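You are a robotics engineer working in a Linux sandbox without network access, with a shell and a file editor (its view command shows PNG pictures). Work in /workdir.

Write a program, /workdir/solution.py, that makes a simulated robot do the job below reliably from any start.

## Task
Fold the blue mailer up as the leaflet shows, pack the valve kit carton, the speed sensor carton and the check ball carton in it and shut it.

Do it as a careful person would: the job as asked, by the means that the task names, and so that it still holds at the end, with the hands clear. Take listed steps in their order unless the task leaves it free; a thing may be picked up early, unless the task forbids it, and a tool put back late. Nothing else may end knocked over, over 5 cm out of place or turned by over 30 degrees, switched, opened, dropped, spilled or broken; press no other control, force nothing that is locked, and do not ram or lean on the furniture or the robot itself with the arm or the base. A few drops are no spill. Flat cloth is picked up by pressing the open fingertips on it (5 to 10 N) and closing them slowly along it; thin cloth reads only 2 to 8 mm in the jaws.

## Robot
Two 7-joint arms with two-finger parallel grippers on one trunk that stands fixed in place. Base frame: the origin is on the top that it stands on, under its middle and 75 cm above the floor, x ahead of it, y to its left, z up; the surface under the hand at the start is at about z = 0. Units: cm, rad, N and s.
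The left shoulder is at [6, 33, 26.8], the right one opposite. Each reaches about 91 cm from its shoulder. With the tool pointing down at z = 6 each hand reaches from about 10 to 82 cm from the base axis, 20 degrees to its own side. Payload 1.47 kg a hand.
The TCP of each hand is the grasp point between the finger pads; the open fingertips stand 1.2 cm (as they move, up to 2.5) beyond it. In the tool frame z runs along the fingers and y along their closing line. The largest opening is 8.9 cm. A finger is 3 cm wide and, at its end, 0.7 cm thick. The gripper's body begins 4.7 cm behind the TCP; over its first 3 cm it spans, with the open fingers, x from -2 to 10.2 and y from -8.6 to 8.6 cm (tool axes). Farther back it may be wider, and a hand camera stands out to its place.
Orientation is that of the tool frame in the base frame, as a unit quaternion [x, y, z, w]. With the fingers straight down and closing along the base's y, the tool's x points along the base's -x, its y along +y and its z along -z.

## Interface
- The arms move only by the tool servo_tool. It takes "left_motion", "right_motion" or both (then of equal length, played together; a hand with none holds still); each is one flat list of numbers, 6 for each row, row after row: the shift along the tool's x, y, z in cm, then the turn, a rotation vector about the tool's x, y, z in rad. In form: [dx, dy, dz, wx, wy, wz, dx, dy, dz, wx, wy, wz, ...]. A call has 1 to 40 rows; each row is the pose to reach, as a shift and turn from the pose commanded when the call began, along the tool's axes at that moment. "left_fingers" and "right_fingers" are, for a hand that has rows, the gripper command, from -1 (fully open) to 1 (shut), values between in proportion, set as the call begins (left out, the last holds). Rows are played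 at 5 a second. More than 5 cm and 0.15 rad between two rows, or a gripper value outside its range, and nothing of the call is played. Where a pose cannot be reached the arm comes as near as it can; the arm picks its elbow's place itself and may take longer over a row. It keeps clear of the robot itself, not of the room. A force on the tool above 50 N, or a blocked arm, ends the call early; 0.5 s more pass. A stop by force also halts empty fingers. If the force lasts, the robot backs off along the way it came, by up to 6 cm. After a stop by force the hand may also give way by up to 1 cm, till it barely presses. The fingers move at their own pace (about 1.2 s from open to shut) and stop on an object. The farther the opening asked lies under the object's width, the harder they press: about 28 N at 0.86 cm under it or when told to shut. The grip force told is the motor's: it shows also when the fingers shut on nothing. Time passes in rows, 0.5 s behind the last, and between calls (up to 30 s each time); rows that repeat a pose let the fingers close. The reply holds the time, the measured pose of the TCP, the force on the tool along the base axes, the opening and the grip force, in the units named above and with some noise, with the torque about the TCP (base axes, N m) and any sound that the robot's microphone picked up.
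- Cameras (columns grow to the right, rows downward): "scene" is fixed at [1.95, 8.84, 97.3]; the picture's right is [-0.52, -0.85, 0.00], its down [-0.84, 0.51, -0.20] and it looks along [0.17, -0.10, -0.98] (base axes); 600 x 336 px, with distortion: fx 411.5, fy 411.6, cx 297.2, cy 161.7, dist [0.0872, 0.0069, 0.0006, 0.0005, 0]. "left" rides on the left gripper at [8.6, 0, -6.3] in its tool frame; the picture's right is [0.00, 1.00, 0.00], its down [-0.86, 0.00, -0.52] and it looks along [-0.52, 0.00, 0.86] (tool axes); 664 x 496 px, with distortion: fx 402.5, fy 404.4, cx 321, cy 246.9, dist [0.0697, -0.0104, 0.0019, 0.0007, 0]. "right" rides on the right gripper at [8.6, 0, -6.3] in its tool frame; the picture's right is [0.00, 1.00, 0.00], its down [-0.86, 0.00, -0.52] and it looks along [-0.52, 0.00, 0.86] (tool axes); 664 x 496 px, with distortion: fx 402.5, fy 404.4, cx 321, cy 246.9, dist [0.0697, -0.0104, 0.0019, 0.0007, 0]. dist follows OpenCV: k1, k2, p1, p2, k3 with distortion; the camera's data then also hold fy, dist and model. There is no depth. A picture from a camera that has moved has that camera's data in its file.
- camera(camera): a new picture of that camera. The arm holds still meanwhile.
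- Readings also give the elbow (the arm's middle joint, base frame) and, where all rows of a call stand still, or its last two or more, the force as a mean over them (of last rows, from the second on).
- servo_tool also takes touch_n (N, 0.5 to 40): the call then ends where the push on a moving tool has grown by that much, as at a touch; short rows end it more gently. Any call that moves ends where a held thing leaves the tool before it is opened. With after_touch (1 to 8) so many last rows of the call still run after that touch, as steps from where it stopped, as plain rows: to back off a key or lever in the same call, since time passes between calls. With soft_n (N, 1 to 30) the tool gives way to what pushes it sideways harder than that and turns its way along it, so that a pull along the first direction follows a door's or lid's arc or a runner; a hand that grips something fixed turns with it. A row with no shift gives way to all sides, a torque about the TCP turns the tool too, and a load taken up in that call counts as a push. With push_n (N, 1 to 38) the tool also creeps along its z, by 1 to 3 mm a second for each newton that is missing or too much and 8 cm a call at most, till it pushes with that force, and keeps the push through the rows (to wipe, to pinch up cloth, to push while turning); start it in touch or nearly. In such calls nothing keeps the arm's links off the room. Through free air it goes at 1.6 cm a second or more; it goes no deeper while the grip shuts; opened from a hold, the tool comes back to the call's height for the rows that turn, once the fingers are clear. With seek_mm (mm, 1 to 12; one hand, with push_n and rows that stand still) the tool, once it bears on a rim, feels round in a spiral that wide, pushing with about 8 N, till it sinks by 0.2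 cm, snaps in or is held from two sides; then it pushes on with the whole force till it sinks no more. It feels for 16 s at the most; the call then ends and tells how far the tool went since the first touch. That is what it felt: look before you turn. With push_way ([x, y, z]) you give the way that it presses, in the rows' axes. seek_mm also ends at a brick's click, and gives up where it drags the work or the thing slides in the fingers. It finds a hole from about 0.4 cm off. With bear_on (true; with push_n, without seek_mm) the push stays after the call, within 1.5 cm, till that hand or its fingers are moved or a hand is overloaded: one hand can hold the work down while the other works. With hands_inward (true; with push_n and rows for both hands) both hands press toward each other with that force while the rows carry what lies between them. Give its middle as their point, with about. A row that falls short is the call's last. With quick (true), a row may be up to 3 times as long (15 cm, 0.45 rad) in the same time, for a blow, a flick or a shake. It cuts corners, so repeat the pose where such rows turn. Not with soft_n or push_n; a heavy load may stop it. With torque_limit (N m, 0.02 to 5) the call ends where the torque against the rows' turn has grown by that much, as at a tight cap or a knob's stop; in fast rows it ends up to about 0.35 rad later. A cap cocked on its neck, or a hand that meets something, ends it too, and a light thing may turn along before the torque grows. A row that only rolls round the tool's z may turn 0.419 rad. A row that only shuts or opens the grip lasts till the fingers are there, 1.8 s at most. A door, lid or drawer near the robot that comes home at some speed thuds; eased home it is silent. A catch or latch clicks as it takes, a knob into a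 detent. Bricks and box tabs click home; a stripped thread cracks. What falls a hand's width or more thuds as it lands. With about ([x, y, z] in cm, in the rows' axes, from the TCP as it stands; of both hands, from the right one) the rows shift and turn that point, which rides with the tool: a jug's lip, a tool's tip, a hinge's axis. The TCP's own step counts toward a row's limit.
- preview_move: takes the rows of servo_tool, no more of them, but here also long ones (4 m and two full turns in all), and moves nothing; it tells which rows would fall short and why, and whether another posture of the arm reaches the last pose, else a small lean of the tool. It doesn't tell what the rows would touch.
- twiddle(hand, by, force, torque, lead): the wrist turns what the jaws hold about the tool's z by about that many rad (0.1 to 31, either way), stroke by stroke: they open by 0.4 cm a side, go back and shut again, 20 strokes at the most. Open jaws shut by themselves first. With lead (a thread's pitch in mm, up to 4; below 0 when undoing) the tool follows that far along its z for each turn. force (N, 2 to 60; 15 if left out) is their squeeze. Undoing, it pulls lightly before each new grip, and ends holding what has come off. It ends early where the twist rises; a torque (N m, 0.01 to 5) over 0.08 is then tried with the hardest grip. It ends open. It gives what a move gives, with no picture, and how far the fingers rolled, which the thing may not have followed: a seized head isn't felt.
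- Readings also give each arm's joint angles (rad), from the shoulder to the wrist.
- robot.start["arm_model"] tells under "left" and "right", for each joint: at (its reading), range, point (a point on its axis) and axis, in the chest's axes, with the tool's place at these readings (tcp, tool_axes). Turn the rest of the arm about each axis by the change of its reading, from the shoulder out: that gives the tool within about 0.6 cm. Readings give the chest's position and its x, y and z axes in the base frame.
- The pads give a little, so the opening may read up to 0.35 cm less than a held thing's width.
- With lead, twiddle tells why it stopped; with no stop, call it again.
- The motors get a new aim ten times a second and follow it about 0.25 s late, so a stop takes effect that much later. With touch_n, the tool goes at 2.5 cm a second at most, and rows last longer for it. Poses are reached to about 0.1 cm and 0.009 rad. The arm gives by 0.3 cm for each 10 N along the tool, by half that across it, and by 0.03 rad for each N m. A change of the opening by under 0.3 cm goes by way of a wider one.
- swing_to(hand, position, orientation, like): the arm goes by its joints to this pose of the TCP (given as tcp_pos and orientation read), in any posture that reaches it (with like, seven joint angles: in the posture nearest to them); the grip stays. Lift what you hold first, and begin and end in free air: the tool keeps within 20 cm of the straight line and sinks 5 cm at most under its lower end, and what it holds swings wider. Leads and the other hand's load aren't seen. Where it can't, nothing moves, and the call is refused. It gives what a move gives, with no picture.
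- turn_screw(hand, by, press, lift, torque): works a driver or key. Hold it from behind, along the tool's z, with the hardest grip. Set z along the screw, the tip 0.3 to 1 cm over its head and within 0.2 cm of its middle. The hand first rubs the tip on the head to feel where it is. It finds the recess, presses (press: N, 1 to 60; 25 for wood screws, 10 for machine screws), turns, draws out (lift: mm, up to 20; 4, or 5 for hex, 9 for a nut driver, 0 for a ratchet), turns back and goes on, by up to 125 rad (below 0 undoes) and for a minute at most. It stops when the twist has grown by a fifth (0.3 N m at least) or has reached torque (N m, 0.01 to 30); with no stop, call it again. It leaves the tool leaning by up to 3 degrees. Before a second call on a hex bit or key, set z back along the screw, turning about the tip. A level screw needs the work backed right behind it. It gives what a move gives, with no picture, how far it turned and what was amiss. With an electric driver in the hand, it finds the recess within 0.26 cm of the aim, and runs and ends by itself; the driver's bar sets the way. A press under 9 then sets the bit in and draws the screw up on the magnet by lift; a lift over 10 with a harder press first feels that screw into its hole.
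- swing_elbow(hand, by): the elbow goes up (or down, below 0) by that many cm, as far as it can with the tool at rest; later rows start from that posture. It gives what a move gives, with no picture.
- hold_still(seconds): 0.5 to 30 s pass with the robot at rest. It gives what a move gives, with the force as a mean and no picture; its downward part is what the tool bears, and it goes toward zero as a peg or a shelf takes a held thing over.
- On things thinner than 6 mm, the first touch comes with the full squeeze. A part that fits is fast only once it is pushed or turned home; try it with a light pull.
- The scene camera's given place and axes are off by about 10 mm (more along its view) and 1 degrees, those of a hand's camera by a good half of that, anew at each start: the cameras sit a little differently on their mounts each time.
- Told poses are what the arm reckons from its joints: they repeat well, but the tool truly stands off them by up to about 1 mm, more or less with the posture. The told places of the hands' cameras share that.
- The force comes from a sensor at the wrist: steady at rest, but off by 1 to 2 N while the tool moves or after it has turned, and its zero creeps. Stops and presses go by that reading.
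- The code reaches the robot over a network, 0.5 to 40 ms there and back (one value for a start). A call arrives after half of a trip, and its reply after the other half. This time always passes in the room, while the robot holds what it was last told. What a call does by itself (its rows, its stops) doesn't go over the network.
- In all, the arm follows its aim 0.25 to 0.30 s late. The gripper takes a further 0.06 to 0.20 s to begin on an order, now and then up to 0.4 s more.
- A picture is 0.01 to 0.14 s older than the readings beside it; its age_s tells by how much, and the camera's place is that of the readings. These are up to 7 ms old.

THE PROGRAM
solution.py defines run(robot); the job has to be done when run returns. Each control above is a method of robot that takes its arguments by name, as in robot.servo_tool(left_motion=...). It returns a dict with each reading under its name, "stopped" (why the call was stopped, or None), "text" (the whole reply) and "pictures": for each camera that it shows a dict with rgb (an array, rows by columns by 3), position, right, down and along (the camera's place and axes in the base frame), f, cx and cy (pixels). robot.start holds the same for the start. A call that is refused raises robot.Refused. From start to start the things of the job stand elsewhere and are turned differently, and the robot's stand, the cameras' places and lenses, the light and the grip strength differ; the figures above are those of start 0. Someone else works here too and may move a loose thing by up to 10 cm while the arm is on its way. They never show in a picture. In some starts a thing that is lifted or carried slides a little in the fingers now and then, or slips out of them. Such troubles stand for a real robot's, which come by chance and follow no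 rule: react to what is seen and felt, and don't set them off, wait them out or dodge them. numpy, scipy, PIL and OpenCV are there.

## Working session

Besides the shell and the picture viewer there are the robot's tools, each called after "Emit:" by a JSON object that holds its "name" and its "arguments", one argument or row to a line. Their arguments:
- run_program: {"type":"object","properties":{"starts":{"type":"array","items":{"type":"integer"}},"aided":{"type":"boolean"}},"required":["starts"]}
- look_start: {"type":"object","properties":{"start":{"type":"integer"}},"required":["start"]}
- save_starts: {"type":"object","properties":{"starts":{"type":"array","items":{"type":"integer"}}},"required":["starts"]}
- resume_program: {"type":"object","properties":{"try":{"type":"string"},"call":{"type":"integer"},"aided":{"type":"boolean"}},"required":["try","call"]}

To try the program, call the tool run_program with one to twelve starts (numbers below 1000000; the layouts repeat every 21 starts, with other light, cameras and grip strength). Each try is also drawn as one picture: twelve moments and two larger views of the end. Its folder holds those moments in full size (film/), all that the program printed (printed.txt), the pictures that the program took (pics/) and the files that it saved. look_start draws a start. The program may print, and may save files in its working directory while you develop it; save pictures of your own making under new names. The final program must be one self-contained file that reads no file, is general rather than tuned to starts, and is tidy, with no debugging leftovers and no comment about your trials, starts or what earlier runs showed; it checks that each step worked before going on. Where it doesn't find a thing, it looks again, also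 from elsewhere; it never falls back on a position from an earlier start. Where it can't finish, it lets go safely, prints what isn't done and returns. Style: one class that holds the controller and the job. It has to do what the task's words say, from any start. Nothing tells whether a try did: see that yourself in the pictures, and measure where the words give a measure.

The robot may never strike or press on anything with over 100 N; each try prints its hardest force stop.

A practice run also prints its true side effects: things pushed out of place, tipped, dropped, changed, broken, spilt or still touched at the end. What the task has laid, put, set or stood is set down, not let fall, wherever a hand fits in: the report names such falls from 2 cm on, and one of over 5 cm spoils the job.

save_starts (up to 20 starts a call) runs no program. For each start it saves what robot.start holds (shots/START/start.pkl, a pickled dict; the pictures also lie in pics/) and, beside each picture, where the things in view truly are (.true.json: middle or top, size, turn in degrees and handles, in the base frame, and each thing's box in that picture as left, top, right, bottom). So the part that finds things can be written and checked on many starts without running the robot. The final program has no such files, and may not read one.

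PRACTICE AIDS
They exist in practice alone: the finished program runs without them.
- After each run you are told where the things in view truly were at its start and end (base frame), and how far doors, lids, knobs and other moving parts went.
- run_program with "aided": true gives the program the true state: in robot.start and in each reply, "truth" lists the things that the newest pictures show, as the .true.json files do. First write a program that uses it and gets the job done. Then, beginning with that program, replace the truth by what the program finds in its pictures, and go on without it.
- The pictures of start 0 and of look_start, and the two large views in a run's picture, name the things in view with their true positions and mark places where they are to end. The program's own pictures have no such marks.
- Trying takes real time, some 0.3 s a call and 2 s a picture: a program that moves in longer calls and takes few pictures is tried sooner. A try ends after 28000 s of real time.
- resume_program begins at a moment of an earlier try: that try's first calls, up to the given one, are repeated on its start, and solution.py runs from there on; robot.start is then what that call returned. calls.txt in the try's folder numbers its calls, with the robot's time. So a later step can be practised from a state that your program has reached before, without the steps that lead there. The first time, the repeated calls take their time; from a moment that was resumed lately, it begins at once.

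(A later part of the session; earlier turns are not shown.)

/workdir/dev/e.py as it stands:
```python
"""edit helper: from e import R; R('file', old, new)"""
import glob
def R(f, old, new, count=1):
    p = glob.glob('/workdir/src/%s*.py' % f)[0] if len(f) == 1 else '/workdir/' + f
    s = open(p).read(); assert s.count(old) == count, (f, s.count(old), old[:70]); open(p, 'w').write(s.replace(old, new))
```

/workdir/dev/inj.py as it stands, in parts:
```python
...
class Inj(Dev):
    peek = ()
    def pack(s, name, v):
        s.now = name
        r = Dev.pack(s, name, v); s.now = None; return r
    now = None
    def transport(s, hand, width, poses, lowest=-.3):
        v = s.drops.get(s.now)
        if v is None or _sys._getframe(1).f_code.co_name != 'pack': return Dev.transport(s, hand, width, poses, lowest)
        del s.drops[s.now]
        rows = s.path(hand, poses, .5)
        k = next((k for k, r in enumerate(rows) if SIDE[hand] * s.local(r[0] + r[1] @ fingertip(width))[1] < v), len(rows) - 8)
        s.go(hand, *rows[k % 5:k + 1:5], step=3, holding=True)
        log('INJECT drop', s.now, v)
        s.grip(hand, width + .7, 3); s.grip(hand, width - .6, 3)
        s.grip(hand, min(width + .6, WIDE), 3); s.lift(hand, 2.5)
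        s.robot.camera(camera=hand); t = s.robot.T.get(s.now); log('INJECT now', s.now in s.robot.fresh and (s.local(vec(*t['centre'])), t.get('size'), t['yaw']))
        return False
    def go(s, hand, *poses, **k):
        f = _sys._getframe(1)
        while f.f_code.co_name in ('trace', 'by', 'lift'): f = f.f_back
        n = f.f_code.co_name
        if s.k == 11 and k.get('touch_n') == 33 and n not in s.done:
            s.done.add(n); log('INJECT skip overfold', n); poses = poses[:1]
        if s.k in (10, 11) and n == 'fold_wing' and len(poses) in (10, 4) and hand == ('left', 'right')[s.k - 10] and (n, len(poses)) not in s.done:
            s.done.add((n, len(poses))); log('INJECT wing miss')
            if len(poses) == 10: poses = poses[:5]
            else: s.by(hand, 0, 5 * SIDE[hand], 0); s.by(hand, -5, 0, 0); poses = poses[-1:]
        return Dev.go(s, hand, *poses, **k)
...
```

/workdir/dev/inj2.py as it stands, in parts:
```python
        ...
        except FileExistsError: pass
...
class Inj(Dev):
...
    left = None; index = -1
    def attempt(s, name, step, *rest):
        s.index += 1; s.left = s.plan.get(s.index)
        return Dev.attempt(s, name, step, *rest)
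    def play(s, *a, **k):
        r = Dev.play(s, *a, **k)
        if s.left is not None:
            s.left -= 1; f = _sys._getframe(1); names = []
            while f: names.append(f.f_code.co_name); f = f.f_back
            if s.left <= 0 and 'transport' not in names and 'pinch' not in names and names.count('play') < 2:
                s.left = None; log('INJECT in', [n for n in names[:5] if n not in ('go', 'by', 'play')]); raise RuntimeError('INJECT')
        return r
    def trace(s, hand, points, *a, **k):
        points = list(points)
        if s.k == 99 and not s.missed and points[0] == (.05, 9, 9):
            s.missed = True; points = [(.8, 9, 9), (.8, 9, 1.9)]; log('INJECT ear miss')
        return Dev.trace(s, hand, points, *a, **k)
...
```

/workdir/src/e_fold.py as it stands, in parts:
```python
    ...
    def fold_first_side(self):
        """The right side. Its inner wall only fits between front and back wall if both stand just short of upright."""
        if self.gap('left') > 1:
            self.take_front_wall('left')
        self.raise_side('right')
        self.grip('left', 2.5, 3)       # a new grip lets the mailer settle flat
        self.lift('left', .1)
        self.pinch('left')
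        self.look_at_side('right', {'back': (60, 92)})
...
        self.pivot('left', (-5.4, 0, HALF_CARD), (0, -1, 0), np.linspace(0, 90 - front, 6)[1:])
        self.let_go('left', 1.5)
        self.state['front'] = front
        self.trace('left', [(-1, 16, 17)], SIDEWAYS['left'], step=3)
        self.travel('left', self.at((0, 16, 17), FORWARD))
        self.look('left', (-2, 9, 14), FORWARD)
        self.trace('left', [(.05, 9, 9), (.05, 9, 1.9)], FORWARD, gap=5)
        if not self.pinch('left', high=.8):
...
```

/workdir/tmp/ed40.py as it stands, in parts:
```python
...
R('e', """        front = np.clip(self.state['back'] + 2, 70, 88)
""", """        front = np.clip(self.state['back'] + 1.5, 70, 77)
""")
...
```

Emit:
{"name": "resume_program", "arguments": {
  "try": "098_start135",
  "call": 187,
  "aided": true
}}

```text
start 135: the program ran to its end; ended at 422 s after 25 calls; force stops 0; side effects: parts mailer left front ear is still touched; parts mailer left back ear is still touched; picture: runs/103_start135/film.png
truly, at the start (base frame, cm): blue mailer middle [12.7, -15.6, 0.2], turned -80.0 degrees; valve kit carton middle [20.2, 16.1, 0.9], turned 125.0 degrees; blue mailer inside top [13.1, -15.5, 0.3], turned -80.0 degrees; speed sensor carton middle [31.6, -39.7, 0.9], turned 7.0 degrees; check ball carton middle [26.2, -32.6, 0.8], turned 164.0 degrees; leaflet middle [51.4, -7.9, 13.3], turned -94.0 degrees; blue mailer tuck flap middle [37.3, -11.2, 0.2], turned to 0.0 degrees (shut 90.0, open 0.0); blue mailer lid middle [29.4, -12.6, 0.2], turned to 0.0 degrees (shut 90.0, open 0.0); blue mailer left lid wing middle [27.5, -2.3, 0.2], turned to 0.0 degrees (shut 90.0, open 0.0); blue mailer right lid wing middle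 [31.2, -23.0, 0.2], turned to 0.0 degrees (shut 90.0, open 0.0); blue mailer back wall middle [21.1, -14.1, 0.2], turned to -0.0 degrees (shut 90.0, open 0.0); blue mailer left back ear middle [19.0, -2.9, 0.2], turned to -0.0 degrees (shut 90.0, open 0.0); blue mailer right back ear middle [22.9, -25.3, 0.2], turned to -0.0 degrees (shut 90.0, open 0.0); blue mailer right inner wall middle [16.1, -34.7, 0.2], turned to -0.0 degrees (shut 90.0, open 0.0); blue mailer right wall top middle [15.5, -31.4, 0.2], turned to -0.0 degrees (shut 90.0, open 0.0); blue mailer left outer wall middle [10.5, -3.3, 0.2], turned to 0.0 degrees (shut 90.0, open 0.0)
truly, at the end (base frame, cm): blue mailer middle [29.0, 5.3, 0.2], turned -90.0 degrees; valve kit carton middle [32.9, 33.7, 0.9], turned -90.0 degrees; blue mailer inside top [29.4, 5.3, 0.3], turned -90.0 degrees; speed sensor carton middle [31.6, -39.7, 0.9], turned 7.0 degrees; check ball carton middle [26.2, -32.6, 0.8], turned 164.0 degrees; blue mailer left front ear middle [25.9, 14.3, 3.2], turned to 89.9 degrees (shut 90.0, open 0.0); blue mailer left back ear middle [32.2, 14.3, 3.3], turned to 90.0 degrees (shut 90.0, open 0.0); blue mailer right wall top middle [29.0, -3.7, 6.5], turned to 81.4 degrees (shut 90.0, open 0.0); blue mailer left outer wall middle [28.9, 17.8, 0.2], turned to 0.2 degrees (shut 90.0, open 0.0); blue mailer right lid wing middle [35.1, -5.2, 11.7], turned to 0.2 degrees (shut 90.0, open 0.0); blue mailer right inner wall middle [29.0, -3.4, 3.5], turned to 97.9 degrees (shut 90.0, open 0.0); blue mailer right outer wall middle [29.0, -4.1, 3.3], turned to 89.6 degrees (shut 90.0, open 0.0); blue mailer left wall top middle [28.9, 21.3, 0.2], turned to -0.0 degrees (shut 90.0, open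 0.0); blue mailer right front ear middle [26.0, -3.7, 3.2], turned to 89.5 degrees (shut 90.0, open 0.0); blue mailer front wall middle [23.6, 5.3, 3.3], turned to 90.1 degrees (shut 90.0, open 0.0); blue mailer back wall middle [34.6, 5.3, 3.3], turned to 86.3 degrees (shut 90.0, open 0.0)
truly, parts that move: blue mailer tuck flap turns from 90 (shut) to 0 (open) degrees: 0 at the start, 0 to 0 on the way, 0 at the end; blue mailer lid turns from 90 (shut) to 0 (open) degrees: 0 at the start, 0 to 0.5 on the way, 0.4 at the end; blue mailer left lid wing turns from 90 (shut) to 0 (open) degrees: 0 at the start, 0 to 0 on the way, 0 at the end; blue mailer right lid wing turns from 90 (shut) to 0 (open) degrees: 0 at the start, 0 to 0.2 on the way, 0.2 at the end; blue mailer back wall turns from 90 (shut) to 0 (open) degrees: -0 at the start, -0 to 86.3 on the way, 86.3 at the end; blue mailer left back ear turns from 90 (shut) to 0 (open) degrees: -0 at the start, -0 to 91.8 on the way, 90 at the end; blue mailer right back ear turns from 90 (shut) to 0 (open) degrees: -0 at the start, -0 to 90 on the way, 90 at the end; blue mailer right inner wall turns from 90 (shut) to 0 (open) degrees: -0 at the start, -0 to 109.3 on the way, 97.9 at the end
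```

Emit:
{"name": "resume_program", "arguments": {
  "try": "098_start135",
  "call": 187,
  "aided": true
}}

```text
start 135: the program ran to its end; ended at 422 s after 24 calls; force stops 0; side effects: parts mailer left front ear is still touched; parts mailer left back ear is still touched; picture: runs/104_start135/film.png
truly, at the start (base frame, cm): blue mailer middle [12.7, -15.6, 0.2], turned -80.0 degrees; valve kit carton middle [20.2, 16.1, 0.9], turned 125.0 degrees; blue mailer inside top [13.1, -15.5, 0.3], turned -80.0 degrees; speed sensor carton middle [31.6, -39.7, 0.9], turned 7.0 degrees; check ball carton middle [26.2, -32.6, 0.8], turned 164.0 degrees; leaflet middle [51.4, -7.9, 13.3], turned -94.0 degrees; blue mailer tuck flap middle [37.3, -11.2, 0.2], turned to 0.0 degrees (shut 90.0, open 0.0); blue mailer lid middle [29.4, -12.6, 0.2], turned to 0.0 degrees (shut 90.0, open 0.0); blue mailer left lid wing middle [27.5, -2.3, 0.2], turned to 0.0 degrees (shut 90.0, open 0.0); blue mailer right lid wing middle [31.2, -23.0, 0.2], turned to 0.0 degrees (shut 90.0, open 0.0); blue mailer back wall middle [21.1, -14.1, 0.2], turned to -0.0 degrees (shut 90.0, open 0.0); blue mailer left back ear middle [19.0, -2.9, 0.2], turned to -0.0 degrees (shut 90.0, open 0.0); blue mailer right back ear middle [22.9, -25.3, 0.2], turned to -0.0 degrees (shut 90.0, open 0.0); blue mailer right inner wall middle [16.1, -34.7, 0.2], turned to -0.0 degrees (shut 90.0, open 0.0); blue mailer right wall top middle [15.5, -31.4, 0.2], turned to -0.0 degrees (shut 90.0, open 0.0); blue mailer left outer wall middle [10.5, -3.3, 0.2], turned to 0.0 degrees (shut 90.0, open 0.0)
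truly, at the end (base frame, cm): blue mailer middle [28.9, 5.3, 0.2], turned -90.0 degrees; valve kit carton middle [32.9, 33.7, 0.9], turned -90.0 degrees; blue mailer inside top [29.3, 5.3, 0.3], turned -90.0 degrees; speed sensor carton middle [31.6, -39.7, 0.9], turned 7.0 degrees; check ball carton middle [26.2, -32.6, 0.8], turned 164.0 degrees; blue mailer left front ear middle [25.8, 14.3, 3.3], turned to 89.7 degrees (shut 90.0, open 0.0); blue mailer left back ear middle [32.3, 14.3, 3.4], turned to 89.7 degrees (shut 90.0, open 0.0); blue mailer right wall top middle [28.9, -3.7, 6.5], turned to 80.7 degrees (shut 90.0, open 0.0); blue mailer left outer wall middle [28.9, 17.8, 0.2], turned to 0.2 degrees (shut 90.0, open 0.0); blue mailer right lid wing middle [35.6, -5.2, 11.7], turned to 0.2 degrees (shut 90.0, open 0.0); blue mailer right inner wall middle [28.9, -3.4, 3.5], turned to 98.5 degrees (shut 90.0, open 0.0); blue mailer right outer wall middle [28.9, -4.1, 3.3], turned to 89.6 degrees (shut 90.0, open 0.0); blue mailer left wall top middle [28.9, 21.3, 0.2], turned to -0.0 degrees (shut 90.0, open 0.0); blue mailer right front ear middle [25.8, -3.7, 3.3], turned to 89.5 degrees (shut 90.0, open 0.0); blue mailer front wall middle [23.4, 5.3, 3.3], turned to 87.5 degrees (shut 90.0, open 0.0); blue mailer back wall middle [34.7, 5.3, 3.3], turned to 83.7 degrees (shut 90.0, open 0.0)
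truly, parts that move: blue mailer tuck flap turns from 90 (shut) to 0 (open) degrees: 0 at the start, 0 to 0 on the way, 0 at the end; blue mailer lid turns from 90 (shut) to 0 (open) degrees: 0 at the start, 0 to 0.5 on the way, 0.5 at the end; blue mailer left lid wing turns from 90 (shut) to 0 (open) degrees: 0 at the start, 0 to 0 on the way, 0 at the end; blue mailer right lid wing turns from 90 (shut) to 0 (open) degrees: 0 at the start, 0 to 0.2 on the way, 0.2 at the end; blue mailer back wall turns from 90 (shut) to 0 (open) degrees: -0 at the start, -0 to 83.9 on the way, 83.7 at the end; blue mailer left back ear turns from 90 (shut) to 0 (open) degrees: -0 at the start, -0 to 91.8 on the way, 89.7 at the end; blue mailer right back ear turns from 90 (shut) to 0 (open) degrees: -0 at the start, -0 to 90 on the way, 90 at the end; blue mailer right inner wall turns from 90 (shut) to 0 (open) degrees: -0 at the start, -0 to 108.7 on the way, 98.5 at the end
```

Emit:
{"name": "resume_program", "arguments": {
  "try": "098_start135",
  "call": 187,
  "aided": true
}}

```text
start 135: the program ran to its end; ended at 422 s after 25 calls; force stops 0; side effects: parts mailer left front ear is still touched; parts mailer left back ear is still touched; picture: runs/105_start135/film.png
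truly, at the start (base frame, cm): blue mailer middle [12.7, -15.6, 0.2], turned -80.0 degrees; valve kit carton middle [20.2, 16.1, 0.9], turned 125.0 degrees; blue mailer inside top [13.1, -15.5, 0.3], turned -80.0 degrees; speed sensor carton middle [31.6, -39.7, 0.9], turned 7.0 degrees; check ball carton middle [26.2, -32.6, 0.8], turned 164.0 degrees; leaflet middle [51.4, -7.9, 13.3], turned -94.0 degrees; blue mailer tuck flap middle [37.3, -11.2, 0.2], turned to 0.0 degrees (shut 90.0, open 0.0); blue mailer lid middle [29.4, -12.6, 0.2], turned to 0.0 degrees (shut 90.0, open 0.0); blue mailer left lid wing middle [27.5, -2.3, 0.2], turned to 0.0 degrees (shut 90.0, open 0.0); blue mailer right lid wing middle [31.2, -23.0, 0.2], turned to 0.0 degrees (shut 90.0, open 0.0); blue mailer back wall middle [21.1, -14.1, 0.2], turned to -0.0 degrees (shut 90.0, open 0.0); blue mailer left back ear middle [19.0, -2.9, 0.2], turned to -0.0 degrees (shut 90.0, open 0.0); blue mailer right back ear middle [22.9, -25.3, 0.2], turned to -0.0 degrees (shut 90.0, open 0.0); blue mailer right inner wall middle [16.1, -34.7, 0.2], turned to -0.0 degrees (shut 90.0, open 0.0); blue mailer right wall top middle [15.5, -31.4, 0.2], turned to -0.0 degrees (shut 90.0, open 0.0); blue mailer left outer wall middle [10.5, -3.3, 0.2], turned to 0.0 degrees (shut 90.0, open 0.0)
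truly, at the end (base frame, cm): blue mailer middle [28.9, 5.3, 0.2], turned -90.0 degrees; valve kit carton middle [32.9, 33.7, 0.9], turned -90.0 degrees; blue mailer inside top [29.3, 5.3, 0.3], turned -90.0 degrees; speed sensor carton middle [31.6, -39.7, 0.9], turned 7.0 degrees; check ball carton middle [26.2, -32.6, 0.8], turned 164.0 degrees; blue mailer left front ear middle [25.9, 14.3, 3.2], turned to 89.8 degrees (shut 90.0, open 0.0); blue mailer left back ear middle [32.2, 14.3, 3.3], turned to 89.8 degrees (shut 90.0, open 0.0); blue mailer right wall top middle [28.9, -3.7, 6.5], turned to 81.0 degrees (shut 90.0, open 0.0); blue mailer left outer wall middle [28.9, 17.8, 0.2], turned to 0.2 degrees (shut 90.0, open 0.0); blue mailer right lid wing middle [35.1, -5.2, 11.7], turned to 0.2 degrees (shut 90.0, open 0.0); blue mailer right inner wall middle [28.9, -3.4, 3.5], turned to 98.3 degrees (shut 90.0, open 0.0); blue mailer right outer wall middle [28.9, -4.1, 3.3], turned to 89.6 degrees (shut 90.0, open 0.0); blue mailer left wall top middle [28.9, 21.3, 0.2], turned to -0.0 degrees (shut 90.0, open 0.0); blue mailer right front ear middle [25.9, -3.7, 3.2], turned to 89.5 degrees (shut 90.0, open 0.0); blue mailer front wall middle [23.5, 5.3, 3.3], turned to 90.0 degrees (shut 90.0, open 0.0); blue mailer back wall middle [34.6, 5.3, 3.3], turned to 86.2 degrees (shut 90.0, open 0.0)
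truly, parts that move: blue mailer tuck flap turns from 90 (shut) to 0 (open) degrees: 0 at the start, 0 to 0 on the way, 0 at the end; blue mailer lid turns from 90 (shut) to 0 (open) degrees: 0 at the start, 0 to 0.5 on the way, 0.4 at the end; blue mailer left lid wing turns from 90 (shut) to 0 (open) degrees: 0 at the start, 0 to 0 on the way, 0 at the end; blue mailer right lid wing turns from 90 (shut) to 0 (open) degrees: 0 at the start, 0 to 0.2 on the way, 0.2 at the end; blue mailer back wall turns from 90 (shut) to 0 (open) degrees: -0 at the start, -0 to 86.3 on the way, 86.2 at the end; blue mailer left back ear turns from 90 (shut) to 0 (open) degrees: -0 at the start, -0 to 91.8 on the way, 89.8 at the end; blue mailer right back ear turns from 90 (shut) to 0 (open) degrees: -0 at the start, -0 to 90 on the way, 90 at the end; blue mailer right inner wall turns from 90 (shut) to 0 (open) degrees: -0 at the start, -0 to 109.7 on the way, 98.3 at the end
```

```bash
cd /workdir && dev/b; for n in 102 103 104 105; do echo "# $n"; grep PEEK runs/${n}_start135/log.txt; done
```

```text
# 102
PEEK pull 0.0 front 86.5 back 82.6 Router 85.7 Rstrip 6.2 Rinner 5.7
PEEK grip 4.3 front 87.5 back 83.6 Router 90.4 Rstrip 88.9 Rinner 31.9
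PEEK grip 0.0 front 87.6 back 83.9 Router 90.0 Rstrip 72.1 Rinner 108.1
PEEK grip 3.0 front 87.6 back 83.9 Router 89.7 Rstrip 74.1 Rinner 105.0
PEEK pressed heard: click, click front 87.6 back 83.9 Router 89.6 Rstrip 81.3 Rinner 97.9
# 103
PEEK pull 0.2 front 89.4 back 85.6 Router 85.7 Rstrip 6.2 Rinner 5.7
PEEK grip 4.3 front 90.0 back 86.1 Router 90.4 Rstrip 99.2 Rinner 20.7
PEEK grip 0.0 front 90.1 back 86.3 Router 90.2 Rstrip 71.2 Rinner 108.9
PEEK grip 3.0 front 90.1 back 86.3 Router 89.7 Rstrip 78.6 Rinner 100.6
PEEK pressed heard: click, click front 90.1 back 86.3 Router 89.6 Rstrip 81.4 Rinner 97.9
# 104
PEEK pull 0.0 front 86.5 back 82.6 Router 85.7 Rstrip 6.2 Rinner 5.7
PEEK grip 4.3 front 87.5 back 83.6 Router 90.4 Rstrip 89.0 Rinner 32.1
PEEK grip 0.0 front 87.5 back 83.7 Router 90.0 Rstrip 71.7 Rinner 108.5
PEEK grip 3.0 front 87.5 back 83.7 Router 89.7 Rstrip 74.0 Rinner 105.1
PEEK pressed heard: click, click front 87.5 back 83.7 Router 89.6 Rstrip 80.7 Rinner 98.5
# 105
PEEK pull 0.2 front 89.4 back 85.6 Router 85.7 Rstrip 6.2 Rinner 5.7
PEEK grip 4.3 front 90.0 back 86.2 Router 90.4 Rstrip 99.3 Rinner 19.4
PEEK grip 0.0 front 90.0 back 86.2 Router 90.1 Rstrip 70.7 Rinner 109.4
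PEEK grip 3.0 front 90.0 back 86.2 Router 89.7 Rstrip 78.3 Rinner 100.9
PEEK pressed heard: click, click front 90.0 back 86.2 Router 89.6 Rstrip 81.0 Rinner 98.3
```

```bash
cd /workdir && cat > tmp/ed50.py <<'EOF'
from e import R
R('e', "front = np.clip(self.state['back'] + 1.5, 70, 77)", "front = np.clip(self.state['back'] - .5, 70, 74.7)")
import re
s=open('/workdir/dev/inj2.py').read()
s=re.sub(r"PLAN = .*?\]\n", "PLAN = [{4: 4, 14: 3}, {4: 6, 14: 6}, {5: 2, 14: 9}, {5: 3, 14: 5}, {4: 3, 14: 7}, {5: 4, 14: 11}, {4: 8, 14: 8}, {5: 5, 14: 4}, {14: 10}, {}, {}, {}]\n", s, flags=re.S, count=1)
s=s.replace("    peek = ()\n", "    peek = ('fold_first_side',)\n").replace("s.k == 9 and", "s.k == 99 and")
open('/workdir/dev/inj2.py','w').write(s)
EOF
PYTHONPATH=dev python3 tmp/ed50.py && rm -rf tmp/ticket && mkdir tmp/ticket && dev/b dev dev/inj2.py && grep -n "PLAN\|peek" dev/inj2.py | cut -c1-200
```

```text
6:PLAN = [{4: 4, 14: 3}, {4: 6, 14: 6}, {5: 2, 14: 9}, {5: 3, 14: 5}, {4: 3, 14: 7}, {5: 4, 14: 11}, {4: 8, 14: 8}, {5: 5, 14: 4}, {14: 10}, {}, {}, {}]
8:    peek = ('fold_first_side',)
27:    j = Inj(robot); j.k = ticket() % 12; j.plan = PLAN[j.k]; j.missed = False; log('TICKET', j.k, j.plan)
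```

Emit:
{"name": "run_program", "arguments": {
  "starts": [147,148,149,150,151,152,153,154,155,156,157,158],
  "aided": true
}}

```text
start 147: the program ran to its end; ended at 974 s after 462 calls; force stops 0; side effects: none; picture: runs/106_start147/film.png
truly, at the start (base frame, cm): blue mailer middle [13.0, -0.9, 0.2], turned -92.0 degrees; valve kit carton middle [23.6, 23.8, 0.9], turned -110.0 degrees; blue mailer inside top [13.4, -0.9, 0.3], turned -92.0 degrees; speed sensor carton middle [32.5, -20.9, 0.9], turned 63.0 degrees; check ball carton middle [23.1, -22.9, 0.8], turned 168.0 degrees; leaflet middle [51.6, 3.6, 13.3], turned -94.0 degrees; blue mailer tuck flap middle [38.0, -1.7, 0.2], turned to 0.0 degrees (shut 90.0, open 0.0); blue mailer left lid wing middle [30.3, 9.1, 0.2], turned to 0.0 degrees (shut 90.0, open 0.0); blue mailer lid middle [29.9, -1.4, 0.2], turned to 0.0 degrees (shut 90.0, open 0.0); blue mailer left back ear middle [21.8, 10.2, 0.2], turned to -0.0 degrees (shut 90.0, open 0.0); blue mailer back wall middle [21.6, -1.2, 0.2], turned to -0.0 degrees (shut 90.0, open 0.0); blue mailer right lid wing middle [29.6, -11.9, 0.2], turned to 0.0 degrees (shut 90.0, open 0.0); blue mailer right back ear middle [21.0, -12.5, 0.2], turned to -0.0 degrees (shut 90.0, open 0.0); blue mailer left outer wall middle [13.4, 11.6, 0.2], turned to 0.0 degrees (shut 90.0, open 0.0); blue mailer left wall top middle [13.5, 15.1, 0.2], turned to -0.0 degrees (shut 90.0, open 0.0); blue mailer left inner wall middle [13.6, 18.5, 0.2], turned to -0.0 degrees (shut 90.0, open 0.0)
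truly, at the end (base frame, cm): blue mailer middle [24.5, 0.4, 0.2], turned -89.0 degrees; blue mailer left wall top middle [24.3, 9.5, 6.5], turned to 81.2 degrees (shut 90.0, open 0.0); blue mailer left lid wing middle [24.5, 8.5, 3.9], turned to 94.2 degrees (shut 90.0, open 0.0); blue mailer lid middle [24.5, 0.4, 6.2], turned to 91.3 degrees (shut 90.0, open 0.0); blue mailer left inner wall middle [24.3, 9.1, 3.5], turned to 98.1 degrees (shut 90.0, open 0.0); blue mailer left outer wall middle [24.3, 9.8, 3.3], turned to 89.6 degrees (shut 90.0, open 0.0); blue mailer right wall top middle [24.6, -8.6, 6.5], turned to 80.9 degrees (shut 90.0, open 0.0); blue mailer front wall middle [19.0, 0.4, 3.3], turned to 89.1 degrees (shut 90.0, open 0.0); blue mailer tuck flap middle [19.3, 0.4, 3.2], turned to 88.3 degrees (shut 90.0, open 0.0); blue mailer back wall middle [29.8, 0.5, 3.3], turned to 91.2 degrees (shut 90.0, open 0.0); blue mailer right outer wall middle [24.6, -8.9, 3.3], turned to 89.6 degrees (shut 90.0, open 0.0); blue mailer right lid wing middle [24.7, -7.4, 3.9], turned to 98.1 degrees (shut 90.0, open 0.0); blue mailer right inner wall middle [24.6, -8.2, 3.5], turned to 98.3 degrees (shut 90.0, open 0.0); blue mailer right front ear middle [21.5, -8.6, 3.2], turned to 89.5 degrees (shut 90.0, open 0.0); leaflet middle [51.6, 3.6, 13.3], turned -94.0 degrees
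truly, parts that move: blue mailer tuck flap turns from 90 (shut) to 0 (open) degrees: 0 at the start, 0 to 114.9 on the way, 88.3 at the end; blue mailer left lid wing turns from 90 (shut) to 0 (open) degrees: 0 at the start, -0.4 to 172 on the way, 94.2 at the end; blue mailer lid turns from 90 (shut) to 0 (open) degrees: 0 at the start, -0.7 to 91.3 on the way, 91.3 at the end; blue mailer left back ear turns from 90 (shut) to 0 (open) degrees: -0 at the start, -37.5 to 145.6 on the way, 89.5 at the end; blue mailer back wall turns from 90 (shut) to 0 (open) degrees: -0 at the start, -0 to 150.3 on the way, 91.2 at the end; blue mailer right lid wing turns from 90 (shut) to 0 (open) degrees: 0 at the start, -0.1 to 172 on the way, 98.1 at the end; blue mailer right back ear turns from 90 (shut) to 0 (open) degrees: -0 at the start, -37.5 to 144.6 on the way, 89.5 at the end; blue mailer left outer wall turns from 90 (shut) to 0 (open) degrees: 0 at the start, 0 to 90.4 on the way, 89.6 at the end
Setback in the step "fold the back wall": INJECT
Setback in the step "shut the lid": INJECT

start 148: the program ran to its end; ended at 909 s after 428 calls; force stops 0; side effects: none; picture: runs/106_start148/film.png
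truly, at the start (base frame, cm): blue mailer middle [12.8, 11.1, 0.2], turned -93.0 degrees; valve kit carton middle [35.3, 51.9, 0.9], turned -10.0 degrees; blue mailer inside top [13.2, 11.1, 0.3], turned -93.0 degrees; speed sensor carton middle [9.3, -19.6, 0.9], turned -83.0 degrees; leaflet middle [51.4, 17.5, 13.3], turned -92.0 degrees; blue mailer tuck flap middle [37.7, 9.7, 0.2], turned to 0.0 degrees (shut 90.0, open 0.0); blue mailer right lid wing middle [29.1, -0.4, 0.2], turned to 0.0 degrees (shut 90.0, open 0.0); blue mailer left lid wing middle [30.3, 20.6, 0.2], turned to 0.0 degrees (shut 90.0, open 0.0); blue mailer lid middle [29.7, 10.1, 0.2], turned to 0.0 degrees (shut 90.0, open 0.0); blue mailer left back ear middle [21.8, 22.0, 0.2], turned to -0.0 degrees (shut 90.0, open 0.0); blue mailer left inner wall middle [13.9, 30.5, 0.2], turned to -0.0 degrees (shut 90.0, open 0.0); blue mailer right back ear middle [20.5, -0.8, 0.2], turned to -0.0 degrees (shut 90.0, open 0.0); blue mailer back wall middle [21.3, 10.6, 0.2], turned to -0.0 degrees (shut 90.0, open 0.0)
truly, at the end (base frame, cm): blue mailer left wall top middle [25.2, 9.6, 6.5], turned to 81.4 degrees (shut 90.0, open 0.0); blue mailer left lid wing middle [25.2, 8.6, 3.9], turned to 94.4 degrees (shut 90.0, open 0.0); blue mailer lid middle [24.9, 0.6, 6.2], turned to 91.3 degrees (shut 90.0, open 0.0); blue mailer left inner wall middle [25.1, 9.3, 3.5], turned to 97.9 degrees (shut 90.0, open 0.0); blue mailer left front ear middle [22.1, 9.7, 3.2], turned to 89.5 degrees (shut 90.0, open 0.0); blue mailer left outer wall middle [25.2, 10.0, 3.3], turned to 89.6 degrees (shut 90.0, open 0.0); blue mailer right wall top middle [24.6, -8.4, 6.5], turned to 83.6 degrees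 (shut 90.0, open 0.0); blue mailer front wall middle [19.4, 0.8, 3.3], turned to 89.3 degrees (shut 90.0, open 0.0); blue mailer tuck flap middle [19.7, 0.8, 3.2], turned to 88.2 degrees (shut 90.0, open 0.0); blue mailer right outer wall middle [24.6, -8.7, 3.3], turned to 89.6 degrees (shut 90.0, open 0.0); blue mailer right lid wing middle [24.7, -7.3, 3.9], turned to 95.7 degrees (shut 90.0, open 0.0); blue mailer right inner wall middle [24.6, -8.0, 3.4], turned to 95.7 degrees (shut 90.0, open 0.0); blue mailer back wall middle [30.2, 0.4, 3.3], turned to 91.1 degrees (shut 90.0, open 0.0); blue mailer right front ear middle [21.5, -8.3, 3.2], turned to 89.5 degrees (shut 90.0, open 0.0); leaflet middle [51.4, 17.5, 13.3], turned -92.0 degrees
truly, parts that move: blue mailer tuck flap turns from 90 (shut) to 0 (open) degrees: 0 at the start, 0 to 116.9 on the way, 88.2 at the end; blue mailer right lid wing turns from 90 (shut) to 0 (open) degrees: 0 at the start, 0 to 172 on the way, 95.7 at the end; blue mailer left lid wing turns from 90 (shut) to 0 (open) degrees: 0 at the start, 0 to 172 on the way, 94.4 at the end; blue mailer lid turns from 90 (shut) to 0 (open) degrees: 0 at the start, -0.7 to 91.4 on the way, 91.3 at the end; blue mailer left back ear turns from 90 (shut) to 0 (open) degrees: -0 at the start, -29.6 to 147.7 on the way, 89.5 at the end; blue mailer left inner wall turns from 90 (shut) to 0 (open) degrees: -0 at the start, -0 to 109.8 on the way, 97.9 at the end; blue mailer right back ear turns from 90 (shut) to 0 (open) degrees: -0 at the start, -29.6 to 147.4 on the way, 89.5 at the end; blue mailer back wall turns from 90 (shut) to 0 (open) degrees: -0 at the start, -0 to 148.3 on the way, 91.1 at the end
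Setback in the step "fold the front wall": INJECT
Setback in the step "shut the lid": INJECT

start 149: the program ran to its end; ended at 800 s after 380 calls; force stops 0; side effects: none; picture: runs/106_start149/film.png
truly, at the start (base frame, cm): blue mailer middle [11.5, 16.3, 0.2], turned -101.0 degrees; valve kit carton middle [28.3, 40.2, 0.9], turned 177.0 degrees; blue mailer inside top [11.9, 16.3, 0.3], turned -101.0 degrees; speed sensor carton middle [31.8, -6.4, 0.9], turned -177.0 degrees; check ball carton middle [7.5, -21.1, 0.8], turned 20.0 degrees; leaflet middle [50.9, 8.9, 13.3], turned -86.0 degrees; blue mailer tuck flap middle [36.0, 11.5, 0.2], turned to 0.0 degrees (shut 90.0, open 0.0); blue mailer right lid wing middle [26.1, 2.7, 0.2], turned to 0.0 degrees (shut 90.0, open 0.0); blue mailer lid middle [28.2, 13.1, 0.2], turned to 0.0 degrees (shut 90.0, open 0.0); blue mailer left lid wing middle [30.2, 23.4, 0.2], turned to 0.0 degrees (shut 90.0, open 0.0); blue mailer left inner wall middle [15.3, 35.4, 0.2], turned to -0.0 degrees (shut 90.0, open 0.0); blue mailer right back ear middle [17.6, 3.6, 0.2], turned to -0.0 degrees (shut 90.0, open 0.0); blue mailer left back ear middle [22.0, 25.9, 0.2], turned to -0.0 degrees (shut 90.0, open 0.0); blue mailer back wall middle [19.9, 14.7, 0.2], turned to -0.0 degrees (shut 90.0, open 0.0); blue mailer left wall top middle [14.6, 32.0, 0.2], turned to -0.0 degrees (shut 90.0, open 0.0); blue mailer left outer wall middle [14.0, 28.6, 0.2], turned to 0.0 degrees (shut 90.0, open 0.0)
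truly, at the end (base frame, cm): blue mailer left wall top middle [24.7, 9.5, 6.5], turned to 81.5 degrees (shut 90.0, open 0.0); blue mailer left lid wing middle [24.8, 8.5, 3.9], turned to 95.2 degrees (shut 90.0, open 0.0); blue mailer lid middle [24.6, 0.5, 6.2], turned to 91.3 degrees (shut 90.0, open 0.0); blue mailer left inner wall middle [24.7, 9.1, 3.5], turned to 97.8 degrees (shut 90.0, open 0.0); blue mailer left outer wall middle [24.7, 9.8, 3.3], turned to 89.6 degrees (shut 90.0, open 0.0); blue mailer right wall top middle [24.4, -8.6, 6.5], turned to 81.1 degrees (shut 90.0, open 0.0); blue mailer front wall middle [19.1, 0.6, 3.3], turned to 89.1 degrees (shut 90.0, open 0.0); blue mailer tuck flap middle [19.4, 0.6, 3.2], turned to 88.3 degrees (shut 90.0, open 0.0); blue mailer right outer wall middle [24.4, -8.9, 3.3], turned to 89.6 degrees (shut 90.0, open 0.0); blue mailer right lid wing middle [24.5, -7.4, 3.9], turned to 97.3 degrees (shut 90.0, open 0.0); blue mailer right inner wall middle [24.4, -8.2, 3.5], turned to 98.2 degrees (shut 90.0, open 0.0); blue mailer back wall middle [29.9, 0.4, 3.3], turned to 91.2 degrees (shut 90.0, open 0.0); blue mailer right front ear middle [21.3, -8.5, 3.2], turned to 89.5 degrees (shut 90.0, open 0.0); leaflet middle [50.9, 8.9, 13.3], turned -86.0 degrees
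truly, parts that move: blue mailer tuck flap turns from 90 (shut) to 0 (open) degrees: 0 at the start, 0 to 112.6 on the way, 88.3 at the end; blue mailer right lid wing turns from 90 (shut) to 0 (open) degrees: 0 at the start, 0 to 172 on the way, 97.3 at the end; blue mailer lid turns from 90 (shut) to 0 (open) degrees: 0 at the start, -1 to 91.3 on the way, 91.3 at the end; blue mailer left lid wing turns from 90 (shut) to 0 (open) degrees: 0 at the start, 0 to 172 on the way, 95.2 at the end; blue mailer left inner wall turns from 90 (shut) to 0 (open) degrees: -0 at the start, -0 to 110.4 on the way, 97.8 at the end; blue mailer right back ear turns from 90 (shut) to 0 (open) degrees: -0 at the start, -28.7 to 148.8 on the way, 89.5 at the end; blue mailer left back ear turns from 90 (shut) to 0 (open) degrees: -0 at the start, -28.7 to 147.2 on the way, 89.5 at the end; blue mailer back wall turns from 90 (shut) to 0 (open) degrees: -0 at the start, -0 to 148.2 on the way, 91.2 at the end

start 150: the program ran to its end; ended at 808 s after 397 calls; force stops 0; side effects: none; picture: runs/106_start150/film.png
truly, at the start (base frame, cm): blue mailer middle [7.4, -16.5, 0.2], turned -98.0 degrees; valve kit carton middle [37.7, 21.1, 0.9], turned 109.0 degrees; blue mailer inside top [7.8, -16.5, 0.3], turned -98.0 degrees; speed sensor carton middle [24.8, -39.0, 0.9], turned -95.0 degrees; check ball carton middle [12.5, -48.0, 0.8], turned 12.0 degrees; leaflet middle [50.1, -7.0, 13.3], turned -93.0 degrees; blue mailer left lid wing middle [25.7, -8.5, 0.2], turned to 0.0 degrees (shut 90.0, open 0.0); blue mailer tuck flap middle [32.1, -20.1, 0.2], turned to 0.0 degrees (shut 90.0, open 0.0); blue mailer lid middle [24.2, -18.9,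 0.2], turned to 0.0 degrees (shut 90.0, open 0.0); blue mailer left back ear middle [17.4, -6.4, 0.2], turned to 0.0 degrees (shut 90.0, open 0.0); blue mailer back wall middle [15.9, -17.7, 0.2], turned to -0.0 degrees (shut 90.0, open 0.0); blue mailer right lid wing middle [22.7, -29.3, 0.2], turned to 0.0 degrees (shut 90.0, open 0.0); blue mailer left inner wall middle [10.2, 2.7, 0.2], turned to -0.0 degrees (shut 90.0, open 0.0); blue mailer left wall top middle [9.7, -0.7, 0.2], turned to -0.0 degrees (shut 90.0, open 0.0)
truly, at the end (base frame, cm): blue mailer middle [24.9, 0.8, 0.2], turned -91.0 degrees; blue mailer left wall top middle [25.1, 9.8, 6.5], turned to 82.3 degrees (shut 90.0, open 0.0); blue mailer left lid wing middle [25.1, 8.8, 3.9], turned to 93.8 degrees (shut 90.0, open 0.0); blue mailer lid middle [24.9, 0.8, 6.2], turned to 91.3 degrees (shut 90.0, open 0.0); blue mailer left inner wall middle [25.1, 9.4, 3.4], turned to 97.0 degrees (shut 90.0, open 0.0); blue mailer left front ear middle [22.0, 9.9, 3.2], turned to 89.5 degrees (shut 90.0, open 0.0); blue mailer left outer wall middle [25.1, 10.1, 3.3], turned to 89.6 degrees (shut 90.0, open 0.0); blue mailer right wall top middle [24.7, -8.2, 6.5], turned to 81.7 degrees (shut 90.0, open 0.0); blue mailer front wall middle [19.5, 0.9, 3.3], turned to 89.1 degrees (shut 90.0, open 0.0); blue mailer tuck flap middle [19.8, 0.9, 3.2], turned to 88.3 degrees (shut 90.0, open 0.0); blue mailer right outer wall middle [24.7, -8.6, 3.3], turned to 89.6 degrees (shut 90.0, open 0.0); blue mailer right lid wing middle [24.9, -7.2, 3.9], turned to 96.2 degrees (shut 90.0, open 0.0); blue mailer right inner wall middle [24.7, -7.9, 3.5], turned to 97.6 degrees (shut 90.0, open 0.0); blue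 mailer back wall middle [30.2, 0.7, 3.3], turned to 91.2 degrees (shut 90.0, open 0.0); blue mailer right front ear middle [21.7, -8.2, 3.2], turned to 89.5 degrees (shut 90.0, open 0.0); leaflet middle [50.1, -7.0, 13.3], turned -93.0 degrees
truly, parts that move: blue mailer left lid wing turns from 90 (shut) to 0 (open) degrees: 0 at the start, 0 to 172 on the way, 93.8 at the end; blue mailer tuck flap turns from 90 (shut) to 0 (open) degrees: 0 at the start, -0.1 to 114.3 on the way, 88.3 at the end; blue mailer lid turns from 90 (shut) to 0 (open) degrees: 0 at the start, -0.8 to 91.3 on the way, 91.3 at the end; blue mailer left back ear turns from 90 (shut) to 0 (open) degrees: 0 at the start, -30.3 to 145.8 on the way, 89.5 at the end; blue mailer back wall turns from 90 (shut) to 0 (open) degrees: -0 at the start, -0 to 148.4 on the way, 91.2 at the end; blue mailer right lid wing turns from 90 (shut) to 0 (open) degrees: 0 at the start, 0 to 172 on the way, 96.2 at the end; blue mailer left inner wall turns from 90 (shut) to 0 (open) degrees: -0 at the start, -0 to 110.2 on the way, 97 at the end; blue mailer left wall top turns from 90 (shut) to 0 (open) degrees: -0 at the start, -0 to 97 on the way, 82.3 at the end

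start 151: the program ran to its end; ended at 812 s after 382 calls; force stops 0; side effects: none; picture: runs/106_start151/film.png
truly, at the start (base frame, cm): blue mailer middle [11.3, 15.6, 0.2], turned -97.0 degrees; valve kit carton middle [24.6, 45.2, 0.9], turned 72.0 degrees; blue mailer inside top [11.7, 15.5, 0.3], turned -97.0 degrees; speed sensor carton middle [13.0, -15.1, 0.9], turned -73.0 degrees; check ball carton middle [28.3, -10.8, 0.8], turned 61.0 degrees; leaflet middle [51.6, 21.7, 13.3], turned -91.0 degrees; blue mailer tuck flap middle [36.1, 12.6, 0.2], turned to 0.0 degrees (shut 90.0, open 0.0); blue mailer right lid wing middle [26.9, 3.1, 0.2], turned to 0.0 degrees (shut 90.0, open 0.0); blue mailer lid middle [28.1, 13.5, 0.2], turned to 0.0 degrees (shut 90.0, open 0.0); blue mailer right back ear middle [18.3, 3.3, 0.2], turned to -0.0 degrees (shut 90.0, open 0.0); blue mailer left lid wing middle [29.4, 24.0, 0.2], turned to 0.0 degrees (shut 90.0, open 0.0); blue mailer back wall middle [19.8, 14.5, 0.2], turned to -0.0 degrees (shut 90.0, open 0.0); blue mailer left back ear middle [21.0, 25.9, 0.2], turned to -0.0 degrees (shut 90.0, open 0.0); blue mailer left inner wall middle [13.6, 34.8, 0.2], turned to -0.0 degrees (shut 90.0, open 0.0); blue mailer right outer wall middle [9.8, 3.2, 0.2], turned to 0.0 degrees (shut 90.0, open 0.0)
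truly, at the end (base frame, cm): blue mailer left wall top middle [25.0, 9.6, 6.5], turned to 80.7 degrees (shut 90.0, open 0.0); blue mailer left lid wing middle [25.1, 8.6, 3.9], turned to 95.2 degrees (shut 90.0, open 0.0); blue mailer lid middle [25.0, 0.6, 6.2], turned to 91.3 degrees (shut 90.0, open 0.0); blue mailer left inner wall middle [25.0, 9.2, 3.5], turned to 98.6 degrees (shut 90.0, open 0.0); blue mailer left outer wall middle [25.0, 9.9, 3.3], turned to 89.6 degrees (shut 90.0, open 0.0); blue mailer right wall top middle [25.0, -8.4, 6.5], turned to 81.2 degrees (shut 90.0, open 0.0); blue mailer front wall middle [19.5, 0.6, 3.3], turned to 89.1 degrees (shut 90.0, open 0.0); blue mailer tuck flap middle [19.8, 0.6, 3.2], turned to 88.3 degrees (shut 90.0, open 0.0); blue mailer right outer wall middle [25.0, -8.8, 3.3], turned to 89.6 degrees (shut 90.0, open 0.0); blue mailer right lid wing middle [25.1, -7.4, 3.9], turned to 96.0 degrees (shut 90.0, open 0.0); blue mailer right inner wall middle [25.0, -8.1, 3.5], turned to 98.0 degrees (shut 90.0, open 0.0); blue mailer back wall middle [30.3, 0.6, 3.3], turned to 91.2 degrees (shut 90.0, open 0.0); blue mailer right front ear middle [21.9, -8.4, 3.2], turned to 89.5 degrees (shut 90.0, open 0.0); leaflet middle [51.6, 21.7, 13.3], turned -91.0 degrees
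truly, parts that move: blue mailer tuck flap turns from 90 (shut) to 0 (open) degrees: 0 at the start, 0 to 113.3 on the way, 88.3 at the end; blue mailer right lid wing turns from 90 (shut) to 0 (open) degrees: 0 at the start, 0 to 172 on the way, 96 at the end; blue mailer lid turns from 90 (shut) to 0 (open) degrees: 0 at the start, -0.8 to 91.3 on the way, 91.3 at the end; blue mailer right back ear turns from 90 (shut) to 0 (open) degrees: -0 at the start, -30.8 to 146.6 on the way, 89.5 at the end; blue mailer left lid wing turns from 90 (shut) to 0 (open) degrees: 0 at the start, 0 to 172 on the way, 95.2 at the end; blue mailer back wall turns from 90 (shut) to 0 (open) degrees: -0 at the start, -0 to 148.6 on the way, 91.2 at the end; blue mailer left back ear turns from 90 (shut) to 0 (open) degrees: -0 at the start, -30.8 to 145.3 on the way, 89.5 at the end; blue mailer left inner wall turns from 90 (shut) to 0 (open) degrees: -0 at the start, -0 to 109.5 on the way, 98.6 at the end

start 152: the program ran to its end; ended at 938 s after 453 calls; force stops 0; side effects: none; picture: runs/106_start152/film.png
truly, at the start (base frame, cm): blue mailer middle [12.0, 14.6, 0.2], turned -98.0 degrees; valve kit carton middle [31.0, 44.3, 0.9], turned 118.0 degrees; blue mailer inside top [12.4, 14.5, 0.3], turned -98.0 degrees; speed sensor carton middle [25.7, -13.6, 0.9], turned -97.0 degrees; check ball carton middle [8.6, -13.8, 0.8], turned -161.0 degrees; leaflet middle [50.5, 15.9, 13.3], turned -83.0 degrees; blue mailer tuck flap middle [36.8, 11.1, 0.2], turned to 0.0 degrees (shut 90.0, open 0.0); blue mailer right lid wing middle [27.4, 1.8, 0.2], turned to 0.0 degrees (shut 90.0, open 0.0); blue mailer lid middle [28.8, 12.2, 0.2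], turned to 0.0 degrees (shut 90.0, open 0.0); blue mailer right back ear middle [18.8, 2.2, 0.2], turned to -0.0 degrees (shut 90.0, open 0.0); blue mailer back wall middle [20.5, 13.4, 0.2], turned to -0.0 degrees (shut 90.0, open 0.0); blue mailer left lid wing middle [30.3, 22.7, 0.2], turned to 0.0 degrees (shut 90.0, open 0.0); blue mailer left back ear middle [21.9, 24.7, 0.2], turned to -0.0 degrees (shut 90.0, open 0.0); blue mailer right outer wall middle [10.3, 2.2, 0.2], turned to 0.0 degrees (shut 90.0, open 0.0); blue mailer right wall top middle [9.8, -1.2, 0.2], turned to -0.0 degrees (shut 90.0, open 0.0); blue mailer right inner wall middle [9.3, -4.6, 0.2], turned to -0.0 degrees (shut 90.0, open 0.0)
truly, at the end (base frame, cm): blue mailer middle [30.8, 0.6, 0.2], turned -124.0 degrees; blue mailer left wall top middle [35.9, 8.1, 6.5], turned to 81.8 degrees (shut 90.0, open 0.0); blue mailer left lid wing middle [35.8, 6.9, 3.9], turned to 94.4 degrees (shut 90.0, open 0.0); blue mailer lid middle [31.3, 0.3, 6.2], turned to 96.1 degrees (shut 90.0, open 0.0); blue mailer left inner wall middle [35.7, 7.8, 3.5], turned to 97.5 degrees (shut 90.0, open 0.0); blue mailer left front ear middle [33.4, 9.7, 3.2], turned to 89.5 degrees (shut 90.0, open 0.0); blue mailer left outer wall middle [36.1, 8.3, 3.3], turned to 89.6 degrees (shut 90.0, open 0.0); leaflet middle [50.5, 15.9, 13.3], turned -83.0 degrees; blue mailer right wall top middle [25.8, -6.9, 6.5], turned to 82.9 degrees (shut 90.0, open 0.0); blue mailer left back ear middle [38.5, 6.3, 3.3], turned to 89.5 degrees (shut 90.0, open 0.0); blue mailer front wall middle [26.4, 3.6, 3.3], turned to 90.1 degrees (shut 90.0, open 0.0); blue mailer tuck flap middle [26.8, 3.3, 3.2], turned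 to 83.0 degrees (shut 90.0, open 0.0); blue mailer right outer wall middle [25.6, -7.2, 3.3], turned to 89.6 degrees (shut 90.0, open 0.0); blue mailer right lid wing middle [27.0, -6.3, 3.9], turned to 97.6 degrees (shut 90.0, open 0.0); blue mailer right inner wall middle [26.0, -6.6, 3.4], turned to 96.4 degrees (shut 90.0, open 0.0); blue mailer right back ear middle [28.5, -8.7, 3.3], turned to 89.4 degrees (shut 90.0, open 0.0)
truly, parts that move: blue mailer tuck flap turns from 90 (shut) to 0 (open) degrees: 0 at the start, 0 to 107.4 on the way, 83 at the end; blue mailer right lid wing turns from 90 (shut) to 0 (open) degrees: 0 at the start, 0 to 172 on the way, 97.6 at the end; blue mailer lid turns from 90 (shut) to 0 (open) degrees: 0 at the start, -0.6 to 96.1 on the way, 96.1 at the end; blue mailer right back ear turns from 90 (shut) to 0 (open) degrees: -0 at the start, -28.6 to 146.6 on the way, 89.4 at the end; blue mailer back wall turns from 90 (shut) to 0 (open) degrees: -0 at the start, -0.1 to 148 on the way, 86.4 at the end; blue mailer left lid wing turns from 90 (shut) to 0 (open) degrees: 0 at the start, 0 to 172 on the way, 94.4 at the end; blue mailer left back ear turns from 90 (shut) to 0 (open) degrees: -0 at the start, -28.6 to 147.1 on the way, 89.5 at the end; blue mailer right outer wall turns from 90 (shut) to 0 (open) degrees: 0 at the start, -0.2 to 90.5 on the way, 89.6 at the end
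Setback in the step "fold the front wall": INJECT
Setback in the step "shut the lid": INJECT

start 153: the program ran to its end; ended at 896 s after 423 calls; force stops 0; side effects: none; picture: runs/106_start153/film.png
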